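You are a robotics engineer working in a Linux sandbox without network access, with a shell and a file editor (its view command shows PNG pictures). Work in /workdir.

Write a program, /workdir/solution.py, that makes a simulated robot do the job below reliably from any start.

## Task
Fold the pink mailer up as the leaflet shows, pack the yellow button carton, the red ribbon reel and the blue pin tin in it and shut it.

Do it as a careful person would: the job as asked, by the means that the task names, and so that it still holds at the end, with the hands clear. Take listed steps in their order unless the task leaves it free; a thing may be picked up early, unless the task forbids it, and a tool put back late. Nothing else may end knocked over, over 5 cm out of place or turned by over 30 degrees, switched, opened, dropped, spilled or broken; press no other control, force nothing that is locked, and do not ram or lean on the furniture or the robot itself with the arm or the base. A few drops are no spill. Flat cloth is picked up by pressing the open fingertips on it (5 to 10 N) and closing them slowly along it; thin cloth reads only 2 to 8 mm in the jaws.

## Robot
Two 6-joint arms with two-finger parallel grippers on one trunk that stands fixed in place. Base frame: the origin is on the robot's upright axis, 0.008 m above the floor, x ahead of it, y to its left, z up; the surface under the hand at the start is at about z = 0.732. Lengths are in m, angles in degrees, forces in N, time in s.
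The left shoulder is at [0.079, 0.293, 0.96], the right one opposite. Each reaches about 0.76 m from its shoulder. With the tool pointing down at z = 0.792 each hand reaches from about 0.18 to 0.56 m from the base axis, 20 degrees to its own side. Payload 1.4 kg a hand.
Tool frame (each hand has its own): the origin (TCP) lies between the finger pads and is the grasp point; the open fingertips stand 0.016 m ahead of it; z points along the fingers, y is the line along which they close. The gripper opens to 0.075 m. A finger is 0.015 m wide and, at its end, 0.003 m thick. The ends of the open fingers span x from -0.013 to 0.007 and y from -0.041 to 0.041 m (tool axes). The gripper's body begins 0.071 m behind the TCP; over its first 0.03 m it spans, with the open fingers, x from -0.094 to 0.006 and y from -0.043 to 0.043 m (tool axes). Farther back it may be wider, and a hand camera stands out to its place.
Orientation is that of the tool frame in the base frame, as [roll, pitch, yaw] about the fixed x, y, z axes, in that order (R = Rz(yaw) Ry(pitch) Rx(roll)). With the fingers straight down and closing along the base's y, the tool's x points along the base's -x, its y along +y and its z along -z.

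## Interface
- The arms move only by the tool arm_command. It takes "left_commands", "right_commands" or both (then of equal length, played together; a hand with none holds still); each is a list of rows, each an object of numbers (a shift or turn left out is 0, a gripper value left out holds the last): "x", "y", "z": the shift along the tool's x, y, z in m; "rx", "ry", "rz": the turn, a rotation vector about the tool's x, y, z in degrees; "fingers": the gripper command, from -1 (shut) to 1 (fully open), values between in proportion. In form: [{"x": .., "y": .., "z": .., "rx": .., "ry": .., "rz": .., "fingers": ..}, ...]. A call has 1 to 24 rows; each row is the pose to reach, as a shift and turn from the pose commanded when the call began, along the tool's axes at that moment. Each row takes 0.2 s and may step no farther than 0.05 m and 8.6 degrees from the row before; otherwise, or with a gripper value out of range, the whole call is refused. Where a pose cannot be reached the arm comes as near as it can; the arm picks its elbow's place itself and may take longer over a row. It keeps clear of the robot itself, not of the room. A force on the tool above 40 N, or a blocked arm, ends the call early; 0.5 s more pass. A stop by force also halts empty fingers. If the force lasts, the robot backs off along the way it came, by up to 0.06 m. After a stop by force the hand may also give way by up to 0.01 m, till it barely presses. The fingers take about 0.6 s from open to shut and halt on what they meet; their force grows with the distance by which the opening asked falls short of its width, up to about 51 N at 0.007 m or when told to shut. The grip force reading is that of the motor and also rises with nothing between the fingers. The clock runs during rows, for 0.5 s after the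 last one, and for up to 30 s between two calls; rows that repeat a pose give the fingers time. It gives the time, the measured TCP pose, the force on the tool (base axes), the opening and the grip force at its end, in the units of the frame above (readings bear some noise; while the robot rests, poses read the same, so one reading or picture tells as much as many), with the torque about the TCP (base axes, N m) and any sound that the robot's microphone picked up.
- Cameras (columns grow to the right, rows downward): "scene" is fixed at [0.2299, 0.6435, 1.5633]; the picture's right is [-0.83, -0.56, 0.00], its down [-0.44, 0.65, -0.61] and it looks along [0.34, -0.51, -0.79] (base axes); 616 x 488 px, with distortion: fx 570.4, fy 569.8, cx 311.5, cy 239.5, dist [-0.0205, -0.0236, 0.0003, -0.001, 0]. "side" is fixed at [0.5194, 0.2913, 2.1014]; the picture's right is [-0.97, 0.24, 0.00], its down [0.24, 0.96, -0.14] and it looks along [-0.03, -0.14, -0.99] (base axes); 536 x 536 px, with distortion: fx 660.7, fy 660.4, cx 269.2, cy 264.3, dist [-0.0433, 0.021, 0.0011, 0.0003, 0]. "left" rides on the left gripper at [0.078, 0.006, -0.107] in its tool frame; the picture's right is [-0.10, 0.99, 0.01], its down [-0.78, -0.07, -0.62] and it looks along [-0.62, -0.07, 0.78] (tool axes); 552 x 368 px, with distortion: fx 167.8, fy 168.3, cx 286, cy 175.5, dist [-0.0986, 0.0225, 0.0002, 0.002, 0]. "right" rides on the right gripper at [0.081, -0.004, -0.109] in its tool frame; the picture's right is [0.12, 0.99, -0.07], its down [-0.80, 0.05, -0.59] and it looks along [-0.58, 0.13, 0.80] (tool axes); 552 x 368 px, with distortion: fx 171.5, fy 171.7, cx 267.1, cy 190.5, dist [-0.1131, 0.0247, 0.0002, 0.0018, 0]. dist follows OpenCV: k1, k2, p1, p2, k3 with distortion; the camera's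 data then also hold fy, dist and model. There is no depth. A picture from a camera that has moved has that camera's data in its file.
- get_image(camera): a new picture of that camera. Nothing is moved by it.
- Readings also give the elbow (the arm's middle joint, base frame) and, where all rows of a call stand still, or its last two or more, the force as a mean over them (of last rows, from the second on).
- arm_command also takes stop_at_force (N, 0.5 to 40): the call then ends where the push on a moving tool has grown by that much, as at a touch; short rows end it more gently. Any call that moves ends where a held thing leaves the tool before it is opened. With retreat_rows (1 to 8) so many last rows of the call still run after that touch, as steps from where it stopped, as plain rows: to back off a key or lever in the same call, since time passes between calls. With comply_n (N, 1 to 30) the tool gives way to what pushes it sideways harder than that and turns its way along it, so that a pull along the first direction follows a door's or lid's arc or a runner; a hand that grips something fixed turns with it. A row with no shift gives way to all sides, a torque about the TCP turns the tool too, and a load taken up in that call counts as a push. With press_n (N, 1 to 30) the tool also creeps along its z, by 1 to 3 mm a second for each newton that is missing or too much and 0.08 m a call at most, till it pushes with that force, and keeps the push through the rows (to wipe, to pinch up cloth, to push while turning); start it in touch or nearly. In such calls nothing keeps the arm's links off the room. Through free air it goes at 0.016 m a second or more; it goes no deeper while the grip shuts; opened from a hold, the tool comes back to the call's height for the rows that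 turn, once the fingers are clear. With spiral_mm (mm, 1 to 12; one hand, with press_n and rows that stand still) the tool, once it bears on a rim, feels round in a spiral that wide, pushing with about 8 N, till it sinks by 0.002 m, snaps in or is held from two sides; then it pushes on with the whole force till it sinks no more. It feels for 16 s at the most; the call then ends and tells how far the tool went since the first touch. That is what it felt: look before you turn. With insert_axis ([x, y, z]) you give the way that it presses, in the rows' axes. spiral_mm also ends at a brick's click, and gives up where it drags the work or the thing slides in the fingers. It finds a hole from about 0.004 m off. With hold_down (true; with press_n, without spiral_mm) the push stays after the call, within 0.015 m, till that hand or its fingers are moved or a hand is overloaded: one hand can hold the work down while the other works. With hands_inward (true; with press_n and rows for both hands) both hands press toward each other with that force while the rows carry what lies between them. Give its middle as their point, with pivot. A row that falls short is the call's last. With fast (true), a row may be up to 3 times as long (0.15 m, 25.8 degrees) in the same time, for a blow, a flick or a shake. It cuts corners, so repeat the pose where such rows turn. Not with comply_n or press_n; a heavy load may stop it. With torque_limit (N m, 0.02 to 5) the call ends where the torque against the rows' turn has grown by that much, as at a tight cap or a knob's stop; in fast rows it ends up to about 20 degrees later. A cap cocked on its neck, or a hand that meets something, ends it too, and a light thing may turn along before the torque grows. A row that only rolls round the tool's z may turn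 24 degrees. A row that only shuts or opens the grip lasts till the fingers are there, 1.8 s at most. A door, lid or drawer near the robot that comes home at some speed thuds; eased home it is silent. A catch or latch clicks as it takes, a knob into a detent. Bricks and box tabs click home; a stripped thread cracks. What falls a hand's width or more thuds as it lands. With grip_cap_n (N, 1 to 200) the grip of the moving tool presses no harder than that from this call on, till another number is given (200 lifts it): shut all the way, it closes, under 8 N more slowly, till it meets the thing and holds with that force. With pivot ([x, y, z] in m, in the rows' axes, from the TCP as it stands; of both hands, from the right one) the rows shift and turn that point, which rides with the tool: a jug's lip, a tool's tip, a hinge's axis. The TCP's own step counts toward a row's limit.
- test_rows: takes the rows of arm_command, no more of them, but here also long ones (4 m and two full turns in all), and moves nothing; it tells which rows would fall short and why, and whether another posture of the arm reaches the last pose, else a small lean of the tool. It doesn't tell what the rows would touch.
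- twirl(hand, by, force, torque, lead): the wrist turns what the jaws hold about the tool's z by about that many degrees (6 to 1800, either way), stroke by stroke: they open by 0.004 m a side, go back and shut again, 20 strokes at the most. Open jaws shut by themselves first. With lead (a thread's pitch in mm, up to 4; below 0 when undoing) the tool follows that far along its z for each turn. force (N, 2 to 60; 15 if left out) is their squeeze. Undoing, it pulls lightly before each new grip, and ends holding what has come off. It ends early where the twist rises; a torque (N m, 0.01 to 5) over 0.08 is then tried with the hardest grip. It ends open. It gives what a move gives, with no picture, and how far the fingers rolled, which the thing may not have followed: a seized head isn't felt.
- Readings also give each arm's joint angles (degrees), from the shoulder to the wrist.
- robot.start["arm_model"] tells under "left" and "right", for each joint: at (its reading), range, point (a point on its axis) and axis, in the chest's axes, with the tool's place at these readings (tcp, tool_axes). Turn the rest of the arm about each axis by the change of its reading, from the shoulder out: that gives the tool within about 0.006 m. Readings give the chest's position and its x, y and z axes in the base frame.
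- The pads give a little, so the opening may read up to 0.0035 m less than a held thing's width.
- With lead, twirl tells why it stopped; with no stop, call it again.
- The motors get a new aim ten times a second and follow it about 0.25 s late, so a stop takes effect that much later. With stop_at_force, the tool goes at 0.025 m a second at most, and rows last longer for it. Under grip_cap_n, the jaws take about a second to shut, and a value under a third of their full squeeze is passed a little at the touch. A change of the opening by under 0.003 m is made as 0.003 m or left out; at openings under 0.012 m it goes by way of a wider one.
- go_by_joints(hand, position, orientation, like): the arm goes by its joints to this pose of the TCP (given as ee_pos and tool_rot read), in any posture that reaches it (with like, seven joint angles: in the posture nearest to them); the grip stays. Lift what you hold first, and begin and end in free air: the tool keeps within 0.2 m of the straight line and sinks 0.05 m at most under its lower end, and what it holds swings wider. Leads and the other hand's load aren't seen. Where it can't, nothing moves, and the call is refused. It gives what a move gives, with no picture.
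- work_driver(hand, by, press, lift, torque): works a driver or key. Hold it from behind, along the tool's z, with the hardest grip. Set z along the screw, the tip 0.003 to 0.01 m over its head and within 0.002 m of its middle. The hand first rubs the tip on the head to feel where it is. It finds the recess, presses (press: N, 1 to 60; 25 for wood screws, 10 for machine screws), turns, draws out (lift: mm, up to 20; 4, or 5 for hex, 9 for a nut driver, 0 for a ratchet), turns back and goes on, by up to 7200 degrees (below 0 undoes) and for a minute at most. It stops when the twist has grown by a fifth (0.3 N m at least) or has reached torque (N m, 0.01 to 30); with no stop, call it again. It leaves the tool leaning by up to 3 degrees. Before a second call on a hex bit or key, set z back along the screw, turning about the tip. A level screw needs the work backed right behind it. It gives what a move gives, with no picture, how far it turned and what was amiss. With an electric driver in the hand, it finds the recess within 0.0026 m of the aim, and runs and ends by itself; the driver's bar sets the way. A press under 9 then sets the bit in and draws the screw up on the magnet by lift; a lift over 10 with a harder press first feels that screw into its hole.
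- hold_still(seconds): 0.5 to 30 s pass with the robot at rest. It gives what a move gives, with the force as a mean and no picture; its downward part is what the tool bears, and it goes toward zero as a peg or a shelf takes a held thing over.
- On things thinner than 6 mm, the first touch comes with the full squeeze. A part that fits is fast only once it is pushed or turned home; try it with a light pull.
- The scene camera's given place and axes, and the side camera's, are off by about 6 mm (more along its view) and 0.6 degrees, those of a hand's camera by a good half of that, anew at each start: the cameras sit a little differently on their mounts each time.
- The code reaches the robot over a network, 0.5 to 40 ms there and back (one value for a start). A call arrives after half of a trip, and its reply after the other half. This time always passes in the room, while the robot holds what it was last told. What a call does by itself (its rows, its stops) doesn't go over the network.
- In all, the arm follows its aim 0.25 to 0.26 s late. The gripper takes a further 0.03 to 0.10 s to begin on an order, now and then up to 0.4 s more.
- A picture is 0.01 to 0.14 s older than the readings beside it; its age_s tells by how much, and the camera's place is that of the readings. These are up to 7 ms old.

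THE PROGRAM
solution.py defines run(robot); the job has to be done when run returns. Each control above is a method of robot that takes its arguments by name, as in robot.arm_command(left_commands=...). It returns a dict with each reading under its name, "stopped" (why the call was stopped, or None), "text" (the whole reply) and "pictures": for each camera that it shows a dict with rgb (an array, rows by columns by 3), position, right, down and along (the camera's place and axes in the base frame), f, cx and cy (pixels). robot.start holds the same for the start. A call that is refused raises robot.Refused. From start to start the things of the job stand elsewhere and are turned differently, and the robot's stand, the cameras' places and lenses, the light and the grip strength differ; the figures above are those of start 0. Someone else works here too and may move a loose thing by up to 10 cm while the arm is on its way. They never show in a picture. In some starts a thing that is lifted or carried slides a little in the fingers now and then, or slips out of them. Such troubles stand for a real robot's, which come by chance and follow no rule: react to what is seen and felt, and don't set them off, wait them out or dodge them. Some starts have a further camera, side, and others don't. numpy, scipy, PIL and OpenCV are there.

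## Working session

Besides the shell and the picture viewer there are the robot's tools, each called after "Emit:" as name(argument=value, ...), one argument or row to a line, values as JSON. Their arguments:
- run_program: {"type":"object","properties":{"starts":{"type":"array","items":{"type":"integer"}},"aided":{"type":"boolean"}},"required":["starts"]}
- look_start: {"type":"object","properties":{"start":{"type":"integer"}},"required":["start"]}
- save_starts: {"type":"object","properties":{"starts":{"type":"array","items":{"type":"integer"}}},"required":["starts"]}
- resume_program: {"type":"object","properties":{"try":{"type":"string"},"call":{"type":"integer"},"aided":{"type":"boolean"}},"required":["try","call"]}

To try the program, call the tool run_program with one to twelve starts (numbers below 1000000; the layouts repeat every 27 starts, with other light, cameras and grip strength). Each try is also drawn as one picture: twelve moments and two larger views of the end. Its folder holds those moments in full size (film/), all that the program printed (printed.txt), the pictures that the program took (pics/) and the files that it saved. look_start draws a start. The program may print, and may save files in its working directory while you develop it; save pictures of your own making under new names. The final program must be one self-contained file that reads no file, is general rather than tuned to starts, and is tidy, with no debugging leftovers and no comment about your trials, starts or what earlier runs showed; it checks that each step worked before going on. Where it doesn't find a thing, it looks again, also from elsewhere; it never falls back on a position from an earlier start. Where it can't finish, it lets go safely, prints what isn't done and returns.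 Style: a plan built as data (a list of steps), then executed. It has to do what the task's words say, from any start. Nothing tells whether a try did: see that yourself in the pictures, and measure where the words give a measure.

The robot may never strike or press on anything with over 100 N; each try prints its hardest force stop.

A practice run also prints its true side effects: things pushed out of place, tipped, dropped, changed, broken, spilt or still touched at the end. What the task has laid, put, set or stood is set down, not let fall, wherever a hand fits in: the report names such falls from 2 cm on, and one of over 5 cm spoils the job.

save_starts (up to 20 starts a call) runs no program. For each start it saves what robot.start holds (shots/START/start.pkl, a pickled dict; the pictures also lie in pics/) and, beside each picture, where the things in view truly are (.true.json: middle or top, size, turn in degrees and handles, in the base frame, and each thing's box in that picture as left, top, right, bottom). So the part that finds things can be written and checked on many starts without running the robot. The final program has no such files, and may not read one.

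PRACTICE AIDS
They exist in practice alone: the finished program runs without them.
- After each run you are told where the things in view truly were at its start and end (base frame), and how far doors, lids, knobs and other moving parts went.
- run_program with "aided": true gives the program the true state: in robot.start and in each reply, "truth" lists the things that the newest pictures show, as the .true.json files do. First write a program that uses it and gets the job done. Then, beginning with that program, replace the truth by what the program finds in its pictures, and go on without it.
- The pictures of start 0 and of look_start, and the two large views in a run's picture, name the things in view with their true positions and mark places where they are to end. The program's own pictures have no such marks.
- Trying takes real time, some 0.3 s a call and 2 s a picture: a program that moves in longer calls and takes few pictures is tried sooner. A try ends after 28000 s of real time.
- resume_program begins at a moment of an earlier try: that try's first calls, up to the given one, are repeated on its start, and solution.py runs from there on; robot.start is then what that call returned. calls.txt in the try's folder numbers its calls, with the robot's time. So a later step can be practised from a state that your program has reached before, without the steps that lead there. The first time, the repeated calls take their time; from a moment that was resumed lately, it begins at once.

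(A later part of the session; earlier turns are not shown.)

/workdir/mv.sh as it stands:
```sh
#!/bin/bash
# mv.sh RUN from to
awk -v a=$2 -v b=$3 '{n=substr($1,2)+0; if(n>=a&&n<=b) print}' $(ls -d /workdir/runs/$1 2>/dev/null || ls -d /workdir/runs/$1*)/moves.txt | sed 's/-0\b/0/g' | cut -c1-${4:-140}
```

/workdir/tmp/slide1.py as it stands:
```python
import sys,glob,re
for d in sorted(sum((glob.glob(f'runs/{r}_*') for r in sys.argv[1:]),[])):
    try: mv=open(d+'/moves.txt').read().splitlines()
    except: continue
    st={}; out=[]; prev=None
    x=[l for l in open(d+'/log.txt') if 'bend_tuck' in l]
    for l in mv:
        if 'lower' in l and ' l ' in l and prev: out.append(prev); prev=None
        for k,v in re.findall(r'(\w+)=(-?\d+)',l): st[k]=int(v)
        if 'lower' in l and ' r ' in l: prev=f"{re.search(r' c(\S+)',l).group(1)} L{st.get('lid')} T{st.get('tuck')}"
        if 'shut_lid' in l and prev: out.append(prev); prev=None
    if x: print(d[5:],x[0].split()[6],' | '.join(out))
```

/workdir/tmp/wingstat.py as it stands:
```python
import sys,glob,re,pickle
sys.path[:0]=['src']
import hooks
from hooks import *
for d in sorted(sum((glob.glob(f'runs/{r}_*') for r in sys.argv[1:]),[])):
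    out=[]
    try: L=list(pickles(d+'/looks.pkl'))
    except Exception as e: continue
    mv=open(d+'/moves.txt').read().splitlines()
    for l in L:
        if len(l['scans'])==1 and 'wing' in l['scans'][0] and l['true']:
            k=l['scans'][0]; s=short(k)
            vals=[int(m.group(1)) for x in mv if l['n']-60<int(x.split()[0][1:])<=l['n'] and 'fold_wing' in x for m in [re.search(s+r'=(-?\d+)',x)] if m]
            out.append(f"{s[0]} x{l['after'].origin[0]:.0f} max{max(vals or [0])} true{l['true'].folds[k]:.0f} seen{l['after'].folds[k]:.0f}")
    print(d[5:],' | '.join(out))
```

Emit:
run_program(
  starts=[62,87,74,75,76,77,78,111],
  aided=true,
)

```text
start 62: the program ran to its end; ended at 870 s after 1207 calls; force stops 0; side effects: notions mailer front is still touched; picture: runs/135_start62/film.png
truly, at the start (base frame, m): pink mailer middle [0.358, 0.214, 0.735], turned -111.0 degrees; yellow button carton middle [0.476, -0.058, 0.749], turned 56.0 degrees; pink mailer inside top [0.362, 0.213, 0.736], turned -111.0 degrees; red ribbon reel middle [0.314, -0.066, 0.75], turned 148.0 degrees; blue pin tin middle [0.384, -0.084, 0.749], turned 109.0 degrees; pink mailer right front ear middle [0.233, 0.138, 0.735], turned to -0.0 degrees (shut 90.0, open 0.0); pink mailer front wall middle [0.274, 0.247, 0.735], turned to 0.0 degrees (shut 90.0, open 0.0); pink mailer right outer wall middle [0.313, 0.098, 0.735], turned to -0.0 degrees (shut 90.0, open 0.0); pink mailer right wall top middle [0.3, 0.065, 0.735], turned to 0.0 degrees (shut 90.0, open 0.0); pink mailer right inner wall middle [0.288, 0.033, 0.735], turned to 0.0 degrees (shut 90.0, open 0.0); notions board middle [0.389, -0.067, 0.737], turned -87.0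 degrees; pink mailer right back ear middle [0.399, 0.073, 0.735], turned to 0.0 degrees (shut 90.0, open 0.0); pink mailer back wall middle [0.443, 0.181, 0.735], turned to -0.0 degrees (shut 90.0, open 0.0); pink mailer left front ear middle [0.317, 0.355, 0.735], turned to -0.0 degrees (shut 90.0, open 0.0); pink mailer left outer wall middle [0.403, 0.33, 0.735], turned to -0.0 degrees (shut 90.0, open 0.0); pink mailer left wall top middle [0.416, 0.363, 0.735], turned to 0.0 degrees (shut 90.0, open 0.0)
truly, at the end (base frame, m): pink mailer middle [0.398, 0.26, 0.735], turned -82.0 degrees; yellow button carton middle [0.476, -0.058, 0.749], turned 56.0 degrees; pink mailer inside top [0.402, 0.261, 0.736], turned -82.0 degrees; red ribbon reel middle [0.314, -0.066, 0.75], turned 148.0 degrees; blue pin tin middle [0.384, -0.084, 0.749], turned 109.0 degrees; pink mailer front wall middle [0.339, 0.252, 0.766], turned to 88.2 degrees (shut 90.0, open 0.0); pink mailer left front ear middle [0.352, 0.347, 0.766], turned to 84.4 degrees (shut 90.0, open 0.0); pink mailer left back ear middle [0.422, 0.357, 0.768], turned to 84.2 degrees (shut 90.0, open 0.0); pink mailer left outer wall middle [0.381, 0.384, 0.735], turned to 0.4 degrees (shut 90.0, open 0.0); pink mailer right wall top middle [0.416, 0.129, 0.788], turned to 40.3 degrees (shut 90.0, open 0.0); pink mailer right inner wall middle [0.412, 0.159, 0.8], turned to 71.5 degrees (shut 90.0, open 0.0); pink mailer right lid wing middle [0.485, 0.166, 0.855], turned to -0.4 degrees (shut 90.0, open 0.0); pink mailer back wall middle [0.46, 0.269, 0.766], turned to 82.9 degrees (shut 90.0, open 0.0); pink mailer left wall top middle [0.377, 0.419, 0.735], turned to 0.2 degrees (shut 90.0, open 0.0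); pink mailer right front ear middle [0.377, 0.165, 0.766], turned to 87.0 degrees (shut 90.0, open 0.0); pink mailer right outer wall middle [0.413, 0.148, 0.76], turned to 51.9 degrees (shut 90.0, open 0.0)
truly, parts that move: pink mailer right front ear turns from 90 (shut) to 0 (open) degrees: -0 at the start, -10.9 to 149.4 on the way, 87 at the end; pink mailer front wall turns from 90 (shut) to 0 (open) degrees: 0 at the start, 0 to 140.1 on the way, 88.2 at the end; pink mailer right outer wall turns from 90 (shut) to 0 (open) degrees: -0 at the start, -0.3 to 90.4 on the way, 51.9 at the end; pink mailer right wall top turns from 90 (shut) to 0 (open) degrees: 0 at the start, 0 to 74.9 on the way, 40.3 at the end; pink mailer right inner wall turns from 90 (shut) to 0 (open) degrees: 0 at the start, 0 to 119.2 on the way, 71.5 at the end; pink mailer right back ear turns from 90 (shut) to 0 (open) degrees: 0 at the start, -10.5 to 144.7 on the way, 85.2 at the end; pink mailer back wall turns from 90 (shut) to 0 (open) degrees: -0 at the start, -0 to 141 on the way, 82.9 at the end; pink mailer left front ear turns from 90 (shut) to 0 (open) degrees: -0 at the start, -10.9 to 145.5 on the way, 84.4 at the end
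slide the blank within reach: the blank did not slide all the way
roll the right wall over: the tabs did not click
roll the right wall over: the tabs did not click
roll the right wall over: the tabs did not click
roll the right wall over: the tabs did not click

start 87: the program ran to its end; ended at 227 s after 371 calls; force stops 0; side effects: none; picture: runs/135_start87/film.png
truly, at the start (base frame, m): pink mailer middle [0.451, 0.136, 0.732], turned -73.0 degrees; yellow button carton middle [0.698, -0.179, 0.748], turned 75.0 degrees; pink mailer inside top [0.455, 0.137, 0.734], turned -73.0 degrees; red ribbon reel middle [0.535, -0.164, 0.748], turned 7.0 degrees; blue pin tin middle [0.607, -0.198, 0.747], turned -150.0 degrees; pink mailer front wall middle [0.365, 0.108, 0.732], turned to -0.0 degrees (shut 90.0, open 0.0); pink mailer right front ear middle [0.401, -0.002, 0.732], turned to -0.0 degrees (shut 90.0, open 0.0); pink mailer left front ear middle [0.331, 0.22, 0.732], turned to -0.0 degrees (shut 90.0, open 0.0); pink mailer right outer wall middle [0.488, 0.016, 0.732], turned to -0.0 degrees (shut 90.0, open 0.0); pink mailer left outer wall middle [0.413, 0.255, 0.732], turned to -0.0 degrees (shut 90.0, open 0.0); pink mailer right wall top middle [0.499, -0.017, 0.732], turned to 0.0 degrees (shut 90.0, open 0.0); pink mailer left wall top middle [0.403, 0.288, 0.732], turned to 0.0 degrees (shut 90.0, open 0.0); pink mailer right inner wall middle [0.509, -0.05, 0.732], turned to 0.0 degrees (shut 90.0, open 0.0); pink mailer back wall middle [0.537, 0.163, 0.732], turned to -0.0 degrees (shut 90.0, open 0.0); pink mailer left inner wall middle [0.392, 0.321, 0.732], turned to 0.0 degrees (shut 90.0, open 0.0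); pink mailer right back ear middle [0.571, 0.052, 0.732], turned to 0.0 degrees (shut 90.0, open 0.0)
truly, at the end (base frame, m): pink mailer middle [0.467, 0.152, 0.732], turned -82.0 degrees; yellow button carton middle [0.698, -0.179, 0.748], turned 75.0 degrees; pink mailer inside top [0.471, 0.153, 0.734], turned -82.0 degrees; red ribbon reel middle [0.535, -0.164, 0.748], turned 7.0 degrees; blue pin tin middle [0.607, -0.198, 0.747], turned -150.0 degrees; pink mailer front wall middle [0.377, 0.139, 0.733], turned to 0.7 degrees (shut 90.0, open 0.0); pink mailer right front ear middle [0.395, 0.025, 0.733], turned to 0.0 degrees (shut 90.0, open 0.0); pink mailer right outer wall middle [0.485, 0.029, 0.732], turned to 0.0 degrees (shut 90.0, open 0.0); pink mailer right inner wall middle [0.495, -0.04, 0.732], turned to -0.0 degrees (shut 90.0, open 0.0); pink mailer right wall top middle [0.49, -0.006, 0.732], turned to 0.1 degrees (shut 90.0, open 0.0); pink mailer left front ear middle [0.362, 0.255, 0.733], turned to 0.0 degrees (shut 90.0, open 0.0); pink mailer right back ear middle [0.572, 0.05, 0.732], turned to 0.0 degrees (shut 90.0, open 0.0); pink mailer back wall middle [0.557, 0.165, 0.732], turned to 0.0 degrees (shut 90.0, open 0.0); pink mailer left outer wall middle [0.449, 0.276, 0.732], turned to 0.2 degrees (shut 90.0, open 0.0); notions board middle [0.61, -0.182, 0.735], turned -84.0 degrees; pink mailer left wall top middle [0.444, 0.311, 0.733], turned to 0.1 degrees (shut 90.0, open 0.0)
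truly, parts that move: pink mailer front wall turns from 90 (shut) to 0 (open) degrees: -0 at the start, -0 to 0.7 on the way, 0.7 at the end; pink mailer right front ear turns from 90 (shut) to 0 (open) degrees: -0 at the start, -0 to -0 on the way, 0 at the end; pink mailer left front ear turns from 90 (shut) to 0 (open) degrees: -0 at the start, -0 to -0 on the way, 0 at the end; pink mailer right outer wall turns from 90 (shut) to 0 (open) degrees: -0 at the start, -0 to -0 on the way, 0 at the end; pink mailer left outer wall turns from 90 (shut) to 0 (open) degrees: -0 at the start, -0 to 0.2 on the way, 0.2 at the end; pink mailer right wall top turns from 90 (shut) to 0 (open) degrees: 0 at the start, 0 to 0.1 on the way, 0.1 at the end; pink mailer left wall top turns from 90 (shut) to 0 (open) degrees: 0 at the start, 0 to 0.1 on the way, 0.1 at the end; pink mailer right inner wall turns from 90 (shut) to 0 (open) degrees: 0 at the start, 0 to 0 on the way, -0 at the end
lift the front wall off the table: the front crease stands at -1 degrees
lift the front wall off the table: the front crease stands at -1 degrees
lift the front wall off the table: the front crease stands at -1 degrees
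lift the front wall off the table: the front crease stands at -1 degrees
lift the front wall off the table: the front crease stands at -1 degrees
lift the front wall off the table: the front crease stands at -1 degrees
lift the front wall off the table: the front crease stands at -1 degrees
lift the front wall off the table: the front crease stands at -0 degrees

start 74: the program ran to its end; ended at 1021 s after 1334 calls; force stops 0; side effects: none; picture: runs/135_start74/film.png
truly, at the start (base frame, m): pink mailer middle [0.413, 0.133, 0.744], turned -131.0 degrees; yellow button carton middle [0.419, -0.159, 0.76], turned 112.0 degrees; pink mailer inside top [0.416, 0.131, 0.745], turned -131.0 degrees; red ribbon reel middle [0.278, -0.121, 0.76], turned -49.0 degrees; blue pin tin middle [0.351, -0.121, 0.76], turned -105.0 degrees; notions board middle [0.353, -0.135, 0.747], turned -105.0 degrees; pink mailer front wall middle [0.344, 0.192, 0.744], turned to 0.0 degrees (shut 90.0, open 0.0); pink mailer right inner wall middle [0.287, -0.014, 0.744], turned to 0.0 degrees (shut 90.0, open 0.0); pink mailer right front ear middle [0.27, 0.103, 0.744], turned to -0.0 degrees (shut 90.0, open 0.0); pink mailer right wall top middle [0.309, 0.012, 0.744], turned to 0.0 degrees (shut 90.0, open 0.0); pink mailer left front ear middle [0.421, 0.279, 0.744], turned to -0.0 degrees (shut 90.0, open 0.0); pink mailer right back ear middle [0.405, -0.013, 0.744], turned to 0.0 degrees (shut 90.0, open 0.0); pink mailer right outer wall middle [0.332, 0.038, 0.744], turned to -0.0 degrees (shut 90.0, open 0.0); pink mailer left outer wall middle [0.494, 0.228, 0.744], turned to -0.0 degrees (shut 90.0, open 0.0); pink mailer back wall middle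 [0.482, 0.074, 0.744], turned to -0.0 degrees (shut 90.0, open 0.0); pink mailer right lid wing middle [0.481, -0.064, 0.744], turned to 0.0 degrees (shut 90.0, open 0.0)
truly, at the end (base frame, m): pink mailer right wall top middle [0.372, -0.047, 0.807], turned to 92.7 degrees (shut 90.0, open 0.0); pink mailer left wall top middle [0.38, 0.133, 0.807], turned to 92.8 degrees (shut 90.0, open 0.0); notions board middle [0.353, -0.135, 0.747], turned -105.0 degrees; pink mailer right outer wall middle [0.372, -0.051, 0.776], turned to 89.6 degrees (shut 90.0, open 0.0); pink mailer left outer wall middle [0.38, 0.136, 0.776], turned to 89.6 degrees (shut 90.0, open 0.0); pink mailer right lid wing middle [0.373, -0.04, 0.781], turned to 89.0 degrees (shut 90.0, open 0.0); pink mailer right inner wall middle [0.372, -0.044, 0.775], turned to 86.7 degrees (shut 90.0, open 0.0); pink mailer left lid wing middle [0.381, 0.124, 0.781], turned to 91.8 degrees (shut 90.0, open 0.0); pink mailer left inner wall middle [0.38, 0.129, 0.775], turned to 86.5 degrees (shut 90.0, open 0.0); pink mailer lid middle [0.377, 0.043, 0.804], turned to 91.5 degrees (shut 90.0, open 0.0); pink mailer back wall middle [0.435, 0.04, 0.775], turned to 90.8 degrees (shut 90.0, open 0.0); pink mailer tuck flap middle [0.32, 0.045, 0.774], turned to 88.1 degrees (shut 90.0, open 0.0); pink mailer front wall middle [0.317, 0.045, 0.775], turned to 89.4 degrees (shut 90.0, open 0.0); small yellow t-shirt middle [0.446, 0.651, 0.777], its own corners (two of the hem, then the upper outer ends) [[0.413, 0.643, 0.755], [0.438, 0.633, 0.747], [0.495, 0.559, 0.747], [0.43, 0.753, 0.748]], the middle of its top edge [0.492, 0.663, 0.748], 21% lying open; mailer leaflet middle [0.802, 0.097, 0.875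], turned -96.0 degrees; washing tub middle [0.446, 0.652, 0.783], turned -96.0 degrees
truly, parts that move: pink mailer front wall turns from 90 (shut) to 0 (open) degrees: 0 at the start, 0 to 141 on the way, 89.4 at the end; pink mailer right inner wall turns from 90 (shut) to 0 (open) degrees: 0 at the start, 0 to 110.9 on the way, 86.7 at the end; pink mailer right front ear turns from 90 (shut) to 0 (open) degrees: -0 at the start, -12.7 to 149.3 on the way, 89.5 at the end; pink mailer right wall top turns from 90 (shut) to 0 (open) degrees: 0 at the start, 0 to 95.2 on the way, 92.7 at the end; pink mailer left front ear turns from 90 (shut) to 0 (open) degrees: -0 at the start, -12.7 to 149.7 on the way, 89.5 at the end; pink mailer right back ear turns from 90 (shut) to 0 (open) degrees: 0 at the start, -13.8 to 145.7 on the way, 89.5 at the end; pink mailer right outer wall turns from 90 (shut) to 0 (open) degrees: -0 at the start, -0 to 90.5 on the way, 89.6 at the end; pink mailer left outer wall turns from 90 (shut) to 0 (open) degrees: -0 at the start, -0 to 90.5 on the way, 89.6 at the end
slide the blank within reach: the blank did not slide all the way
lift the front wall off the table: the front crease stands at 5 degrees

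start 75: the program ran to its end; ended at 992 s after 1362 calls; force stops 0; side effects: none; picture: runs/135_start75/film.png
truly, at the start (base frame, m): pink mailer middle [0.468, 0.069, 0.74], turned -80.0 degrees; yellow button carton middle [0.567, -0.22, 0.755], turned 10.0 degrees; pink mailer inside top [0.472, 0.069, 0.741], turned -80.0 degrees; red ribbon reel middle [0.472, -0.22, 0.755], turned -15.0 degrees; blue pin tin middle [0.418, -0.189, 0.756], turned -68.0 degrees; pink mailer front wall middle [0.379, 0.053, 0.74], turned to 0.0 degrees (shut 90.0, open 0.0); notions board middle [0.489, -0.21, 0.743], turned -91.0 degrees; pink mailer left front ear middle [0.36, 0.168, 0.74], turned to -0.0 degrees (shut 90.0, open 0.0); pink mailer right front ear middle [0.4, -0.061, 0.74], turned to -0.0 degrees (shut 90.0, open 0.0); pink mailer right inner wall middle [0.502, -0.123, 0.74], turned to 0.0 degrees (shut 90.0, open 0.0); pink mailer right wall top middle [0.496, -0.089, 0.74], turned to 0.0 degrees (shut 90.0, open 0.0); pink mailer left outer wall middle [0.446, 0.192, 0.74], turned to -0.0 degrees (shut 90.0, open 0.0); pink mailer right outer wall middle [0.49, -0.054, 0.74], turned to -0.0 degrees (shut 90.0, open 0.0); pink mailer left wall top middle [0.44, 0.226, 0.74], turned to 0.0 degrees (shut 90.0, open 0.0); pink mailer left inner wall middle [0.434, 0.26, 0.74], turned to 0.0 degrees (shut 90.0, open 0.0); pink mailer back wall middle [0.557, 0.084, 0.74], turned to -0.0 degrees (shut 90.0, open 0.0)
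truly, at the end (base frame, m): pink mailer right wall top middle [0.408, -0.089, 0.803], turned to 92.7 degrees (shut 90.0, open 0.0); pink mailer left wall top middle [0.416, 0.091, 0.803], turned to 93.1 degrees (shut 90.0, open 0.0); pink mailer right outer wall middle [0.408, -0.092, 0.772], turned to 89.6 degrees (shut 90.0, open 0.0); pink mailer left outer wall middle [0.416, 0.094, 0.772], turned to 89.6 degrees (shut 90.0, open 0.0); pink mailer right lid wing middle [0.409, -0.081, 0.777], turned to 89.1 degrees (shut 90.0, open 0.0); pink mailer right inner wall middle [0.408, -0.085, 0.772], turned to 86.6 degrees (shut 90.0, open 0.0); pink mailer left lid wing middle [0.416, 0.082, 0.777], turned to 91.9 degrees (shut 90.0, open 0.0); pink mailer left inner wall middle [0.416, 0.087, 0.772], turned to 86.2 degrees (shut 90.0, open 0.0); notions board middle [0.489, -0.21, 0.743], turned -91.0 degrees; pink mailer lid middle [0.412, 0.001, 0.801], turned to 91.5 degrees (shut 90.0, open 0.0); pink mailer tuck flap middle [0.356, 0.003, 0.77], turned to 88.1 degrees (shut 90.0, open 0.0); pink mailer front wall middle [0.353, 0.004, 0.771], turned to 89.4 degrees (shut 90.0, open 0.0); pink mailer back wall middle [0.47, -0.002, 0.772], turned to 90.8 degrees (shut 90.0, open 0.0); small yellow t-shirt middle [0.546, 0.58, 0.773], its own corners (two of the hem, then the upper outer ends) [[0.514, 0.569, 0.751], [0.54, 0.563, 0.744], [0.604, 0.494, 0.744], [0.52, 0.681, 0.744]], the middle of its top edge [0.59, 0.597, 0.744], 21% lying open; washing tub middle [0.545, 0.582, 0.782], turned -90.0 degrees
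truly, parts that move: pink mailer front wall turns from 90 (shut) to 0 (open) degrees: 0 at the start, 0 to 141.8 on the way, 89.4 at the end; pink mailer left front ear turns from 90 (shut) to 0 (open) degrees: -0 at the start, -14.4 to 148.6 on the way, 89.5 at the end; pink mailer right front ear turns from 90 (shut) to 0 (open) degrees: -0 at the start, -14.4 to 151.2 on the way, 89.5 at the end; pink mailer right inner wall turns from 90 (shut) to 0 (open) degrees: 0 at the start, 0 to 111 on the way, 86.6 at the end; pink mailer right wall top turns from 90 (shut) to 0 (open) degrees: 0 at the start, 0 to 94 on the way, 92.7 at the end; pink mailer left outer wall turns from 90 (shut) to 0 (open) degrees: -0 at the start, -0 to 90.4 on the way, 89.6 at the end; pink mailer right outer wall turns from 90 (shut) to 0 (open) degrees: -0 at the start, -0 to 90.4 on the way, 89.6 at the end; pink mailer left wall top turns from 90 (shut) to 0 (open) degrees: 0 at the start, 0 to 98.2 on the way, 93.1 at the end
lift the front wall off the table: the front crease stands at 8 degrees

start 76: the program ran to its end; ended at 1005 s after 1344 calls; force stops 0; side effects: none; picture: runs/135_start76/film.png
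truly, at the start (base frame, m): pink mailer middle [0.341, 0.09, 0.732], turned -111.0 degrees; yellow button carton middle [0.49, -0.22, 0.748], turned 21.0 degrees; pink mailer inside top [0.345, 0.088, 0.733], turned -111.0 degrees; red ribbon reel middle [0.336, -0.217, 0.748], turned 76.0 degrees; blue pin tin middle [0.406, -0.246, 0.748], turned 72.0 degrees; pink mailer right front ear middle [0.217, 0.013, 0.732], turned to -0.0 degrees (shut 90.0, open 0.0); pink mailer front wall middle [0.257, 0.122, 0.732], turned to 0.0 degrees (shut 90.0, open 0.0); pink mailer right outer wall middle [0.297, -0.027, 0.732], turned to -0.0 degrees (shut 90.0, open 0.0); pink mailer right wall top middle [0.285, -0.06, 0.732], turned to 0.0 degrees (shut 90.0, open 0.0); notions board middle [0.419, -0.224, 0.735], turned -90.0 degrees; pink mailer right inner wall middle [0.272, -0.092, 0.732], turned to 0.0 degrees (shut 90.0, open 0.0); pink mailer right back ear middle [0.383, -0.051, 0.732], turned to 0.0 degrees (shut 90.0, open 0.0); pink mailer back wall middle [0.426, 0.057, 0.732], turned to -0.0 degrees (shut 90.0, open 0.0); pink mailer left front ear middle [0.299, 0.23, 0.732], turned to -0.0 degrees (shut 90.0, open 0.0); pink mailer left outer wall middle [0.386, 0.206, 0.732], turned to -0.0 degrees (shut 90.0, open 0.0); pink mailer right lid wing middle [0.472, -0.073, 0.732], turned to 0.0 degrees (shut 90.0, open 0.0)
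truly, at the end (base frame, m): pink mailer right wall top middle [0.373, -0.085, 0.795], turned to 92.7 degrees (shut 90.0, open 0.0); pink mailer left wall top middle [0.382, 0.096, 0.795], turned to 92.9 degrees (shut 90.0, open 0.0); notions board middle [0.419, -0.224, 0.735], turned -90.0 degrees; pink mailer right outer wall middle [0.373, -0.088, 0.764], turned to 89.6 degrees (shut 90.0, open 0.0); pink mailer right lid wing middle [0.375, -0.077, 0.769], turned to 89.0 degrees (shut 90.0, open 0.0); pink mailer right inner wall middle [0.374, -0.081, 0.764], turned to 86.6 degrees (shut 90.0, open 0.0); pink mailer left outer wall middle [0.382, 0.099, 0.764], turned to 89.6 degrees (shut 90.0, open 0.0); pink mailer left lid wing middle [0.382, 0.087, 0.769], turned to 91.4 degrees (shut 90.0, open 0.0); pink mailer left inner wall middle [0.382, 0.092, 0.764], turned to 86.5 degrees (shut 90.0, open 0.0); pink mailer lid middle [0.378, 0.006, 0.793], turned to 91.5 degrees (shut 90.0, open 0.0); pink mailer back wall middle [0.436, 0.003, 0.764], turned to 90.8 degrees (shut 90.0, open 0.0); pink mailer tuck flap middle [0.321, 0.008, 0.762], turned to 88.1 degrees (shut 90.0, open 0.0); pink mailer front wall middle [0.318, 0.008, 0.763], turned to 89.4 degrees (shut 90.0, open 0.0); open mailing box middle [0.625, 0.485, 0.792], turned -6.0 degrees; mailer leaflet middle [0.764, 0.039, 0.863], turned -104.0 degrees; small yellow t-shirt middle [0.396, 0.599, 0.765], its own corners (two of the hem, then the upper outer ends) [[0.364, 0.589, 0.743], [0.389, 0.581, 0.736], [0.451, 0.511, 0.736], [0.372, 0.7, 0.736]], the middle of its top edge [0.44, 0.615, 0.736], 21% lying open
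truly, parts that move: pink mailer right front ear turns from 90 (shut) to 0 (open) degrees: -0 at the start, -6.3 to 152 on the way, 89.5 at the end; pink mailer front wall turns from 90 (shut) to 0 (open) degrees: 0 at the start, 0 to 137.9 on the way, 89.4 at the end; pink mailer right outer wall turns from 90 (shut) to 0 (open) degrees: -0 at the start, -0 to 90.4 on the way, 89.6 at the end; pink mailer right wall top turns from 90 (shut) to 0 (open) degrees: 0 at the start, 0 to 94 on the way, 92.7 at the end; pink mailer right inner wall turns from 90 (shut) to 0 (open) degrees: 0 at the start, 0 to 110.8 on the way, 86.6 at the end; pink mailer right back ear turns from 90 (shut) to 0 (open) degrees: 0 at the start, -18 to 145 on the way, 89.5 at the end; pink mailer back wall turns from 90 (shut) to 0 (open) degrees: -0 at the start, -0 to 144 on the way, 90.8 at the end; pink mailer left front ear turns from 90 (shut) to 0 (open) degrees: -0 at the start, -6.3 to 152 on the way, 89.5 at the end
slide the blank within reach: the blank did not slide all the way
lift the front wall off the table: the front crease stands at 7 degrees

start 77: the program ran to its end; ended at 1121 s after 1468 calls; force stops 1, the hardest at 40 N; side effects: none; picture: runs/135_start77/film.png
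truly, at the start (base frame, m): pink mailer middle [0.468, 0.202, 0.746], turned -60.0 degrees; yellow button carton middle [0.589, -0.066, 0.76], turned 69.0 degrees; pink mailer inside top [0.472, 0.204, 0.747], turned -60.0 degrees; red ribbon reel middle [0.389, -0.115, 0.762], turned 117.0 degrees; blue pin tin middle [0.493, -0.114, 0.761], turned -36.0 degrees; pink mailer left front ear middle [0.333, 0.258, 0.746], turned to -0.0 degrees (shut 90.0, open 0.0); pink mailer front wall middle [0.39, 0.157, 0.746], turned to 0.0 degrees (shut 90.0, open 0.0); pink mailer left outer wall middle [0.406, 0.31, 0.746], turned to -0.0 degrees (shut 90.0, open 0.0); pink mailer left wall top middle [0.388, 0.34, 0.746], turned to 0.0 degrees (shut 90.0, open 0.0); pink mailer left inner wall middle [0.371, 0.37, 0.746], turned to 0.0 degrees (shut 90.0, open 0.0); pink mailer right front ear middle [0.449, 0.057, 0.746], turned to -0.0 degrees (shut 90.0, open 0.0); pink mailer left back ear middle [0.487, 0.347, 0.746], turned to 0.0 degrees (shut 90.0, open 0.0); pink mailer back wall middle [0.547, 0.248, 0.746], turned to -0.0 degrees (shut 90.0, open 0.0); notions board middle [0.496, -0.085, 0.749], turned -82.0 degrees; pink mailer right outer wall middle [0.531, 0.094, 0.746], turned to -0.0 degrees (shut 90.0, open 0.0); pink mailer right wall top middle [0.549, 0.064, 0.746], turned to 0.0 degrees (shut 90.0, open 0.0)
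truly, at the end (base frame, m): pink mailer right wall top middle [0.392, -0.018, 0.809], turned to 92.7 degrees (shut 90.0, open 0.0); pink mailer left wall top middle [0.389, 0.163, 0.809], turned to 92.7 degrees (shut 90.0, open 0.0); pink mailer right outer wall middle [0.392, -0.021, 0.778], turned to 89.6 degrees (shut 90.0, open 0.0); pink mailer left outer wall middle [0.389, 0.166, 0.778], turned to 89.6 degrees (shut 90.0, open 0.0); pink mailer right lid wing middle [0.393, -0.01, 0.783], turned to 89.0 degrees (shut 90.0, open 0.0); pink mailer right inner wall middle [0.392, -0.014, 0.778], turned to 86.6 degrees (shut 90.0, open 0.0); pink mailer left lid wing middle [0.39, 0.155, 0.783], turned to 89.6 degrees (shut 90.0, open 0.0); pink mailer left inner wall middle [0.389, 0.159, 0.778], turned to 86.6 degrees (shut 90.0, open 0.0); notions board middle [0.496, -0.085, 0.749], turned -82.0 degrees; pink mailer lid middle [0.391, 0.072, 0.807], turned to 91.5 degrees (shut 90.0, open 0.0); pink mailer back wall middle [0.449, 0.073, 0.778], turned to 90.8 degrees (shut 90.0, open 0.0); pink mailer tuck flap middle [0.334, 0.072, 0.776], turned to 88.1 degrees (shut 90.0, open 0.0); pink mailer front wall middle [0.331, 0.071, 0.777], turned to 89.4 degrees (shut 90.0, open 0.0)
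truly, parts that move: pink mailer left front ear turns from 90 (shut) to 0 (open) degrees: -0 at the start, -12.6 to 150.1 on the way, 89.5 at the end; pink mailer front wall turns from 90 (shut) to 0 (open) degrees: 0 at the start, 0 to 140.9 on the way, 89.4 at the end; pink mailer left outer wall turns from 90 (shut) to 0 (open) degrees: -0 at the start, -0 to 90.5 on the way, 89.6 at the end; pink mailer left wall top turns from 90 (shut) to 0 (open) degrees: 0 at the start, 0 to 98.2 on the way, 92.7 at the end; pink mailer left inner wall turns from 90 (shut) to 0 (open) degrees: 0 at the start, 0 to 104.4 on the way, 86.6 at the end; pink mailer right front ear turns from 90 (shut) to 0 (open) degrees: -0 at the start, -12.6 to 148.6 on the way, 89.5 at the end; pink mailer left back ear turns from 90 (shut) to 0 (open) degrees: 0 at the start, -14.7 to 147.3 on the way, 89.5 at the end; pink mailer back wall turns from 90 (shut) to 0 (open) degrees: -0 at the start, -0.1 to 143 on the way, 90.8 at the end
lift the back wall off the table: stopped in row 5 (right hand): the force on the tool passed its limit at 40 N (the readings are from after the stop); the commanded pose is now the measured one
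pack the red ribbon reel: the red ribbon reel has slipped out of the fingers
pack the red ribbon reel: the fingers do not get down beside the red ribbon reel

start 78: the program ran to its end; ended at 1026 s after 1332 calls; force stops 0; side effects: none; picture: runs/135_start78/film.png
truly, at the start (base frame, m): pink mailer middle [0.472, 0.167, 0.739], turned -91.0 degrees; yellow button carton middle [0.399, -0.132, 0.754], turned -5.0 degrees; pink mailer inside top [0.476, 0.167, 0.74], turned -91.0 degrees; red ribbon reel middle [0.473, -0.147, 0.755], turned -149.0 degrees; blue pin tin middle [0.557, -0.185, 0.755], turned 105.0 degrees; pink mailer front wall middle [0.382, 0.169, 0.739], turned to 0.0 degrees (shut 90.0, open 0.0); pink mailer right front ear middle [0.38, 0.053, 0.739], turned to -0.0 degrees (shut 90.0, open 0.0); notions board middle [0.474, -0.16, 0.742], turned 82.0 degrees; pink mailer left front ear middle [0.385, 0.285, 0.739], turned to -0.0 degrees (shut 90.0, open 0.0); pink mailer right inner wall middle [0.468, -0.027, 0.739], turned to 0.0 degrees (shut 90.0, open 0.0); pink mailer right outer wall middle [0.469, 0.042, 0.739], turned to -0.0 degrees (shut 90.0, open 0.0); pink mailer right wall top middle [0.468, 0.007, 0.739], turned to 0.0 degrees (shut 90.0, open 0.0); pink mailer left outer wall middle [0.475, 0.292, 0.739], turned to -0.0 degrees (shut 90.0, open 0.0); pink mailer left wall top middle [0.476, 0.327, 0.739], turned to 0.0 degrees (shut 90.0, open 0.0); pink mailer back wall middle [0.563, 0.165, 0.739], turned to -0.0 degrees (shut 90.0, open 0.0); pink mailer right back ear middle [0.558, 0.049, 0.739], turned to 0.0 degrees (shut 90.0, open 0.0)
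truly, at the end (base frame, m): pink mailer right wall top middle [0.38, -0.07, 0.801], turned to 92.3 degrees (shut 90.0, open 0.0); pink mailer left wall top middle [0.384, 0.11, 0.801], turned to 92.5 degrees (shut 90.0, open 0.0); pink mailer right outer wall middle [0.38, -0.073, 0.77], turned to 89.6 degrees (shut 90.0, open 0.0); pink mailer right lid wing middle [0.381, -0.062, 0.776], turned to 89.0 degrees (shut 90.0, open 0.0); pink mailer right inner wall middle [0.38, -0.066, 0.77], turned to 87.0 degrees (shut 90.0, open 0.0); pink mailer left outer wall middle [0.384, 0.114, 0.77], turned to 89.6 degrees (shut 90.0, open 0.0); notions board middle [0.473, -0.158, 0.742], turned 83.0 degrees; pink mailer left lid wing middle [0.385, 0.102, 0.776], turned to 91.5 degrees (shut 90.0, open 0.0); pink mailer left inner wall middle [0.384, 0.107, 0.77], turned to 86.8 degrees (shut 90.0, open 0.0); pink mailer lid middle [0.383, 0.02, 0.799], turned to 91.5 degrees (shut 90.0, open 0.0); pink mailer back wall middle [0.441, 0.019, 0.77], turned to 90.8 degrees (shut 90.0, open 0.0); pink mailer tuck flap middle [0.326, 0.022, 0.769], turned to 88.1 degrees (shut 90.0, open 0.0); pink mailer front wall middle [0.323, 0.022, 0.77], turned to 89.4 degrees (shut 90.0, open 0.0); small yellow t-shirt middle [0.47, 0.651, 0.771], its own corners (two of the hem, then the upper outer ends) [[0.44, 0.637, 0.749], [0.466, 0.632, 0.742], [0.535, 0.569, 0.742], [0.437, 0.749, 0.742]], the middle of its top edge [0.513, 0.671, 0.743], 21% lying open
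truly, parts that move: pink mailer front wall turns from 90 (shut) to 0 (open) degrees: 0 at the start, 0 to 135 on the way, 89.4 at the end; pink mailer right front ear turns from 90 (shut) to 0 (open) degrees: -0 at the start, -1.4 to 149.3 on the way, 89.5 at the end; pink mailer left front ear turns from 90 (shut) to 0 (open) degrees: -0 at the start, -1.4 to 148.4 on the way, 89.5 at the end; pink mailer right inner wall turns from 90 (shut) to 0 (open) degrees: 0 at the start, 0 to 108.5 on the way, 87 at the end; pink mailer right outer wall turns from 90 (shut) to 0 (open) degrees: -0 at the start, -0 to 90.5 on the way, 89.6 at the end; pink mailer right wall top turns from 90 (shut) to 0 (open) degrees: 0 at the start, 0 to 96.7 on the way, 92.3 at the end; pink mailer left outer wall turns from 90 (shut) to 0 (open) degrees: -0 at the start, -0 to 90.5 on the way, 89.6 at the end; pink mailer left wall top turns from 90 (shut) to 0 (open) degrees: 0 at the start, 0 to 99.5 on the way, 92.5 at the end

start 111: the program ran to its end; ended at 1012 s after 1332 calls; force stops 0; side effects: none; picture: runs/135_start111/film.png
truly, at the start (base frame, m): pink mailer middle [0.313, 0.127, 0.736], turned -67.0 degrees; yellow button carton middle [0.428, -0.195, 0.751], turned 120.0 degrees; pink mailer inside top [0.316, 0.129, 0.737], turned -67.0 degrees; red ribbon reel middle [0.293, -0.126, 0.751], turned -140.0 degrees; blue pin tin middle [0.347, -0.159, 0.751], turned 20.0 degrees; notions board middle [0.359, -0.154, 0.739], turned -115.0 degrees; pink mailer front wall middle [0.229, 0.092, 0.736], turned to 0.0 degrees (shut 90.0, open 0.0); pink mailer right outer wall middle [0.361, 0.012, 0.736], turned to -0.0 degrees (shut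 90.0, open 0.0); pink mailer back wall middle [0.396, 0.162, 0.736], turned to -0.0 degrees (shut 90.0, open 0.0); pink mailer right front ear middle [0.275, -0.014, 0.736], turned to -0.0 degrees (shut 90.0, open 0.0); pink mailer right wall top middle [0.374, -0.02, 0.736], turned to 0.0 degrees (shut 90.0, open 0.0); pink mailer right back ear middle [0.44, 0.054, 0.736], turned to 0.0 degrees (shut 90.0, open 0.0); pink mailer right inner wall middle [0.387, -0.052, 0.736], turned to 0.0 degrees (shut 90.0, open 0.0); pink mailer left outer wall middle [0.265, 0.243, 0.736], turned to -0.0 degrees (shut 90.0, open 0.0); pink mailer left front ear middle [0.186, 0.2, 0.736], turned to -0.0 degrees (shut 90.0, open 0.0); pink mailer left back ear middle [0.35, 0.269, 0.736], turned to 0.0 degrees (shut 90.0, open 0.0)
truly, at the end (base frame, m): pink mailer right wall top middle [0.383, -0.088, 0.799], turned to 92.7 degrees (shut 90.0, open 0.0); pink mailer left wall top middle [0.397, 0.092, 0.799], turned to 92.8 degrees (shut 90.0, open 0.0); notions board middle [0.359, -0.154, 0.739], turned -115.0 degrees; pink mailer right outer wall middle [0.383, -0.091, 0.768], turned to 89.6 degrees (shut 90.0, open 0.0); pink mailer right lid wing middle [0.385, -0.08, 0.773], turned to 89.0 degrees (shut 90.0, open 0.0); pink mailer right inner wall middle [0.384, -0.084, 0.768], turned to 86.6 degrees (shut 90.0, open 0.0); pink mailer left outer wall middle [0.397, 0.095, 0.768], turned to 89.6 degrees (shut 90.0, open 0.0); pink mailer left lid wing middle [0.397, 0.084, 0.773], turned to 89.0 degrees (shut 90.0, open 0.0); pink mailer left inner wall middle [0.396, 0.088, 0.768], turned to 86.6 degrees (shut 90.0, open 0.0); pink mailer lid middle [0.391, 0.002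, 0.797], turned to 91.5 degrees (shut 90.0, open 0.0); pink mailer back wall middle [0.448, -0.002, 0.768], turned to 90.8 degrees (shut 90.0, open 0.0); pink mailer tuck flap middle [0.334, 0.006, 0.766], turned to 88.1 degrees (shut 90.0, open 0.0); pink mailer front wall middle [0.331, 0.006, 0.767], turned to 89.4 degrees (shut 90.0, open 0.0); open mailing box middle [0.634, 0.434, 0.796], turned -11.0 degrees; mailer leaflet middle [0.78, 0.072, 0.867], turned -94.0 degrees; small yellow t-shirt middle [0.428, 0.636, 0.769], its own corners (two of the hem, then the upper outer ends) [[0.396, 0.627, 0.747], [0.421, 0.618, 0.74], [0.481, 0.546, 0.74], [0.408, 0.737, 0.74]], the middle of its top edge [0.473, 0.65, 0.74], 21% lying open
truly, parts that move: pink mailer front wall turns from 90 (shut) to 0 (open) degrees: 0 at the start, 0 to 139.7 on the way, 89.4 at the end; pink mailer right outer wall turns from 90 (shut) to 0 (open) degrees: -0 at the start, -0 to 90.4 on the way, 89.6 at the end; pink mailer back wall turns from 90 (shut) to 0 (open) degrees: -0 at the start, -0 to 142.5 on the way, 90.8 at the end; pink mailer right front ear turns from 90 (shut) to 0 (open) degrees: -0 at the start, -10 to 150.3 on the way, 89.5 at the end; pink mailer right wall top turns from 90 (shut) to 0 (open) degrees: 0 at the start, 0 to 94 on the way, 92.7 at the end; pink mailer right back ear turns from 90 (shut) to 0 (open) degrees: 0 at the start, -13.6 to 146.1 on the way, 89.5 at the end; pink mailer right inner wall turns from 90 (shut) to 0 (open) degrees: 0 at the start, 0 to 109.2 on the way, 86.6 at the end; pink mailer left outer wall turns from 90 (shut) to 0 (open) degrees: -0 at the start, -0 to 90.4 on the way, 89.6 at the end
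slide the blank within reach: the blank did not slide all the way
```

```bash
cd /workdir && cp -r src tmp/src135; OMP_NUM_THREADS=1 python3 tmp/wingstat.py 135; python3 tmp/slide1.py 135; grep -E '\[[12]\]' runs/135_start87/log.txt | cut -c1-110; for r in 131_start60 132_start60 133_start87 134_start87; do grep -E '\[[12]\]' runs/$r/log.txt | cut -c1-100; done; ./mv.sh 135_start87 146 205
```

```text
135_start111 R x402 max148 true88 seen87 | L x402 max145 true87 seen87
135_start62 
135_start74 R x383 max146 true87 seen91 | L x384 max154 true92 seen93
135_start75 R x410 max150 true89 seen93 | L x409 max156 true92 seen91
135_start76 R x385 max144 true86 seen89 | L x383 max153 true92 seen92
135_start77 R x397 max144 true85 seen87 | L x397 max152 true90 seen90
135_start78 R x397 max146 true87 seen90 | L x400 max153 true92 seen93
135_start87 
135_start111 406,5,-1 -4,-3,0,-1 L31 T123 | -2,0,0,-0 L65 T120
135_start74 388,45,0 -1,0,0,0 L36 T113 | -0,2,0,2 L66 T113
135_start75 413,6,-1 -2,-1,0,-1 L29 T119 | 1,-1,0,1 L68 T114
135_start76 387,9,-2 2,-1,0,0 L39 T114 | 3,-0,0,0 L67 T111
135_start77 400,78,2 -1,-2,0,0 L32 T118 | 1,-2,0,2 L68 T110
135_start78 403,25,1 -5,-1,0,-0 L38 T116 | -1,1,0,-0 L68 T112
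#145 110s [1] slide_blank  ok 464,157,9
#171 126s [2] lift_front left FAIL the front crease stands at -1 degrees 464,158,9
#199 140s [2] lift_front left FAIL the front crease stands at -1 degrees 463,157,9
#227 155s [2] lift_front left FAIL the front crease stands at -1 degrees 463,157,8
#255 169s [2] lift_front left FAIL the front crease stands at -1 degrees 463,157,8
#283 183s [2] lift_front left FAIL the front crease stands at -1 degrees 463,157,8
#311 197s [2] lift_front left FAIL the front crease stands at -1 degrees 462,157,8
#339 212s [2] lift_front left FAIL the front crease stands at -1 degrees 461,157,8
#367 226s [2] lift_front left FAIL the front crease stands at -0 degrees 461,157,8
#145 115s [1] slide_blank  FAIL the blank did not slide all the way 469,200,7
#171 126s [1] slide_blank  ok 473,215,5
#197 143s [2] lift_front left ok 474,215,5 front=12
#145 117s [1] slide_blank  FAIL the blank did not slide all the way 469,200,8
#171 128s [1] slide_blank  ok 473,215,5
#197 145s [2] lift_front left ok 474,215,5 front=12
#145 109s [1] slide_blank  FAIL the blank did not slide all the way 467,81,1
#149 109s [1] slide_blank  ok 467,81,1
#175 127s [2] lift_front left FAIL the front crease stands at 0 degrees 466,82,1
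#203 142s [2] lift_front left FAIL the front crease stands at 5 degrees 466,81,1 front=7
#232 159s [2] lift_front left ok 467,82,1 front=20
#145 110s [1] slide_blank  FAIL the blank did not slide all the way 464,108,6
#149 110s [1] slide_blank  ok 464,108,6
#176 130s [2] lift_front left ok 464,109,6 front=17
#147 - r 3,192,131 e3,2,1 f0,-1,0 g0 c-1,0,0,1 
#149 lift_front:63 l -91,-51,46 e-2,-1,1 f1,1,-1 g75 c-1,0,0,1 
#155 lift_front:65 l -92,-51,19 e-3,-1,0 f1,1,0 g75 c-1,-1,0,1 
#157 lift_front:66 l -88,-51,6 e0,0,1 f0,0,0 g75 c-1,-1,0,1 
#159 lift_front:66 l -89,-49,-2 e0,1,0 f0,0,0 g75 c-1,-1,0,1 
#161 lift_front:68 l -92,-47,-8 e-3,3,-5 f-1,1,-22 g75 c-1,-1,0,1 
#163 lift_front:69 l -93,-47,-7 e-8,3,-5 f1,2,-23 g74 c-1,-1,0,1 
#165 lift_front:70 l -75,-49,11 e2,1,-11 f-2,1,-16 g54 c-1,-1,0,1 
#167 lift_front:74 l -92,-51,61 e-3,-1,1 f0,0,-1 g75 c-1,-1,0,1 
#177 lift_front:63 l -91,-49,45 e-2,1,-1 f0,0,0 g75 c0,0,0,1 
#183 lift_front:65 l -90,-50,18 e0,0,-1 f0,0,0 g75 c-1,0,0,1 
#185 lift_front:66 l -88,-51,5 e0,0,0 f-1,0,0 g75 c-1,0,0,1 
#187 lift_front:66 l -90,-49,-2 e-1,1,0 f0,0,1 g75 c-1,0,0,1 
#189 lift_front:68 l -94,-47,-8 e-5,3,-5 f-1,2,-21 g75 c-1,0,0,1 
#191 lift_front:69 l -94,-47,-8 e-9,3,-5 f1,3,-22 g72 c-1,0,0,1 
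#193 lift_front:70 l -78,-50,11 e-1,0,-11 f-2,1,-16 g55 c-2,0,0,1 
#195 lift_front:74 l -92,-51,62 e-3,-1,2 f0,0,-1 g75 c-1,0,0,1 
#205 lift_front:63 l -92,-49,45 e-2,1,-1 f0,0,0 g75 c0,-1,0,1 
```

```bash
cd /workdir && grep -E '\[1[0-3]\]' runs/135_start62/log.txt | cut -c1-140; n=$(grep -m1 '\[12\]' runs/135_start62/log.txt | cut -d' ' -f1 | tr -d '#'); m=$(grep -m1 '\[13\]' runs/135_start62/log.txt | cut -d' ' -f1 | tr -d '#'); ./mv.sh 135_start62 $((n+16)) $m | awk 'NR<12 || NR%2==0' | cut -d' ' -f1,3- 
```

```text
#530 393s [10] fold_ear right back ok 380,217,6 Rbear=85
#561 418s [11] fold_ear right front ok 380,217,6 Rfear=87 back=67
#599 439s [12] make_room right ok 388,258,9 front=90
#760 548s [13] roll_side right FAIL the tabs did not click 394,264,9 Router=52 Rtop=40 Rinner=70 back=83
#911 657s [13] roll_side right FAIL the tabs did not click 394,263,9
#1052 762s [13] roll_side right FAIL the tabs did not click 393,261,8
#1203 869s [13] roll_side right FAIL the tabs did not click 393,261,8
#615 l -60,44,36 e-1,1,-2 f1,0,2 g3 c3,9,8,1 Louter=4
#617 r -14,214,9 e-2,2,-1 f0,-1,0 g0 c4,9,8,1 
#619 l -57,39,32 e2,1,2 f1,-4,-1 g3 c6,9,1,1 Louter=1 Router=5 Rtop=2
#621 l -58,41,29 e1,3,-1 f0,-1,-11 g3 c5,8,0,1 
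#623 l -58,41,28 e1,3,-2 f-1,-1,-10 g3 c5,8,0,1 
#625 r -11,209,32 e1,6,1 f1,-3,-1 g0 c5,8,0,2 Rinner=7 Router=9 Rtop=8
#627 r -10,208,32 e2,5,1 f1,-4,-2 g0 c6,9,0,2 
#629 r -10,209,29 e2,5,-2 f1,-4,-2 g0 c6,9,0,2 Rinner=10 Router=6 Rtop=10
#631 r -10,209,28 e2,5,-3 f0,-5,-1 g0 c6,9,0,2 
#633 r -9,180,60 e3,-10,7 f1,-2,-2 g0 c6,9,0,2 Rinner=18 Router=14 Rtop=26
#635 r -10,182,58 e2,-7,5 f1,-1,-2 g0 c6,9,0,2 Rinner=15 Rtop=23
#637 r -11,187,55 e1,-2,2 f0,-1,-2 g0 c6,9,0,2 Rtop=21
#641 r -17,165,72 e-5,-4,-3 f0,1,1 g0 c6,9,0,1 Rtop=21
#645 r -14,144,94 e-2,-1,0 f1,0,0 g0 c6,9,0,1 Router=44
#649 r -11,93,103 e0,1,0 f0,0,-1 g12 c6,9,0,1 Router=77 Rtop=18
#653 r -8,80,84 e0,-1,4 f1,-1,-2 g54 c6,9,0,1 Rinner=17 Rtop=30
#657 r -7,82,69 e0,-2,1 f1,0,-3 g72 c6,9,0,1 Rtop=50
#661 r -7,78,53 e2,1,4 f0,0,-4 g56 c6,9,0,1 Rinner=38 Rtop=65
#665 r -8,78,36 e2,2,-5 f-1,2,-1 g46 c6,9,0,1 Rinner=71 Rtop=71
#669 r -11,76,35 e0,-1,1 f0,1,-1 g35 c5,8,0,1 Rinner=74 Rtop=73
#673 r -12,81,33 e-4,-9,1 f2,1,0 g9 c5,7,0,0 Rinner=110 Rtop=70
#677 r -15,82,30 e-7,-7,-2 f1,2,-12 g9 c6,5,0,0 
#681 r -14,86,29 e-5,-5,-3 f-1,4,-12 g9 c6,5,0,0 
#685 r -13,86,28 e-5,-6,-4 f-2,4,-11 g9 c6,5,0,0 
#689 r -14,87,27 e-5,-6,-5 f-2,5,-11 g9 c6,5,0,0 Rtop=71
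#693 r -14,88,26 e-6,-5,-6 f-2,5,-11 g10 c6,5,0,0 Rtop=72
#697 r -14,88,27 e-6,-6,-5 f-2,6,-11 g10 c6,4,0,0 Rinner=108
#701 r -14,84,29 e-6,-6,-3 f0,3,-11 g9 c6,5,0,0 
#705 r -13,87,28 e-5,-3,-4 f-1,4,-11 g9 c6,5,0,0 
#709 r -14,86,28 e-6,-5,-4 f-2,4,-11 g9 c6,4,1,0 
#713 r -14,87,28 e-6,-6,-4 f-2,4,-12 g9 c6,4,1,0 
#717 r -15,87,27 e-7,-6,-4 f-2,5,-11 g10 c6,4,1,0 
#721 r -15,88,27 e-7,-6,-5 f-2,6,-11 g10 c6,4,1,0 
#725 r -13,84,29 e-5,-5,-3 f0,3,-11 g9 c7,4,0,0 
#729 r -14,87,28 e-6,-3,-4 f-1,4,-11 g9 c7,4,0,0 
#733 r -14,87,28 e-6,-4,-4 f-2,4,-12 g9 c7,4,1,0 
#737 r -14,88,27 e-6,-5,-5 f-2,4,-12 g9 c6,4,1,0 Rtop=64
#741 r -14,88,28 e-6,-5,-4 f-2,5,-12 g10 c6,4,1,0 
#745 r -15,89,27 e-7,-4,-5 f-2,6,-11 g10 c6,3,1,0 Rinner=115 Rtop=65
#750 r -13,87,30 e-5,-6,-2 f1,3,-4 g10 c6,3,0,0 
#754 r -2,82,106 e6,-7,14 f0,-1,-3 g36 c6,3,0,0 Rbear=85 Rfear=87 Rinner=70 Router=52 Rtop=40
```

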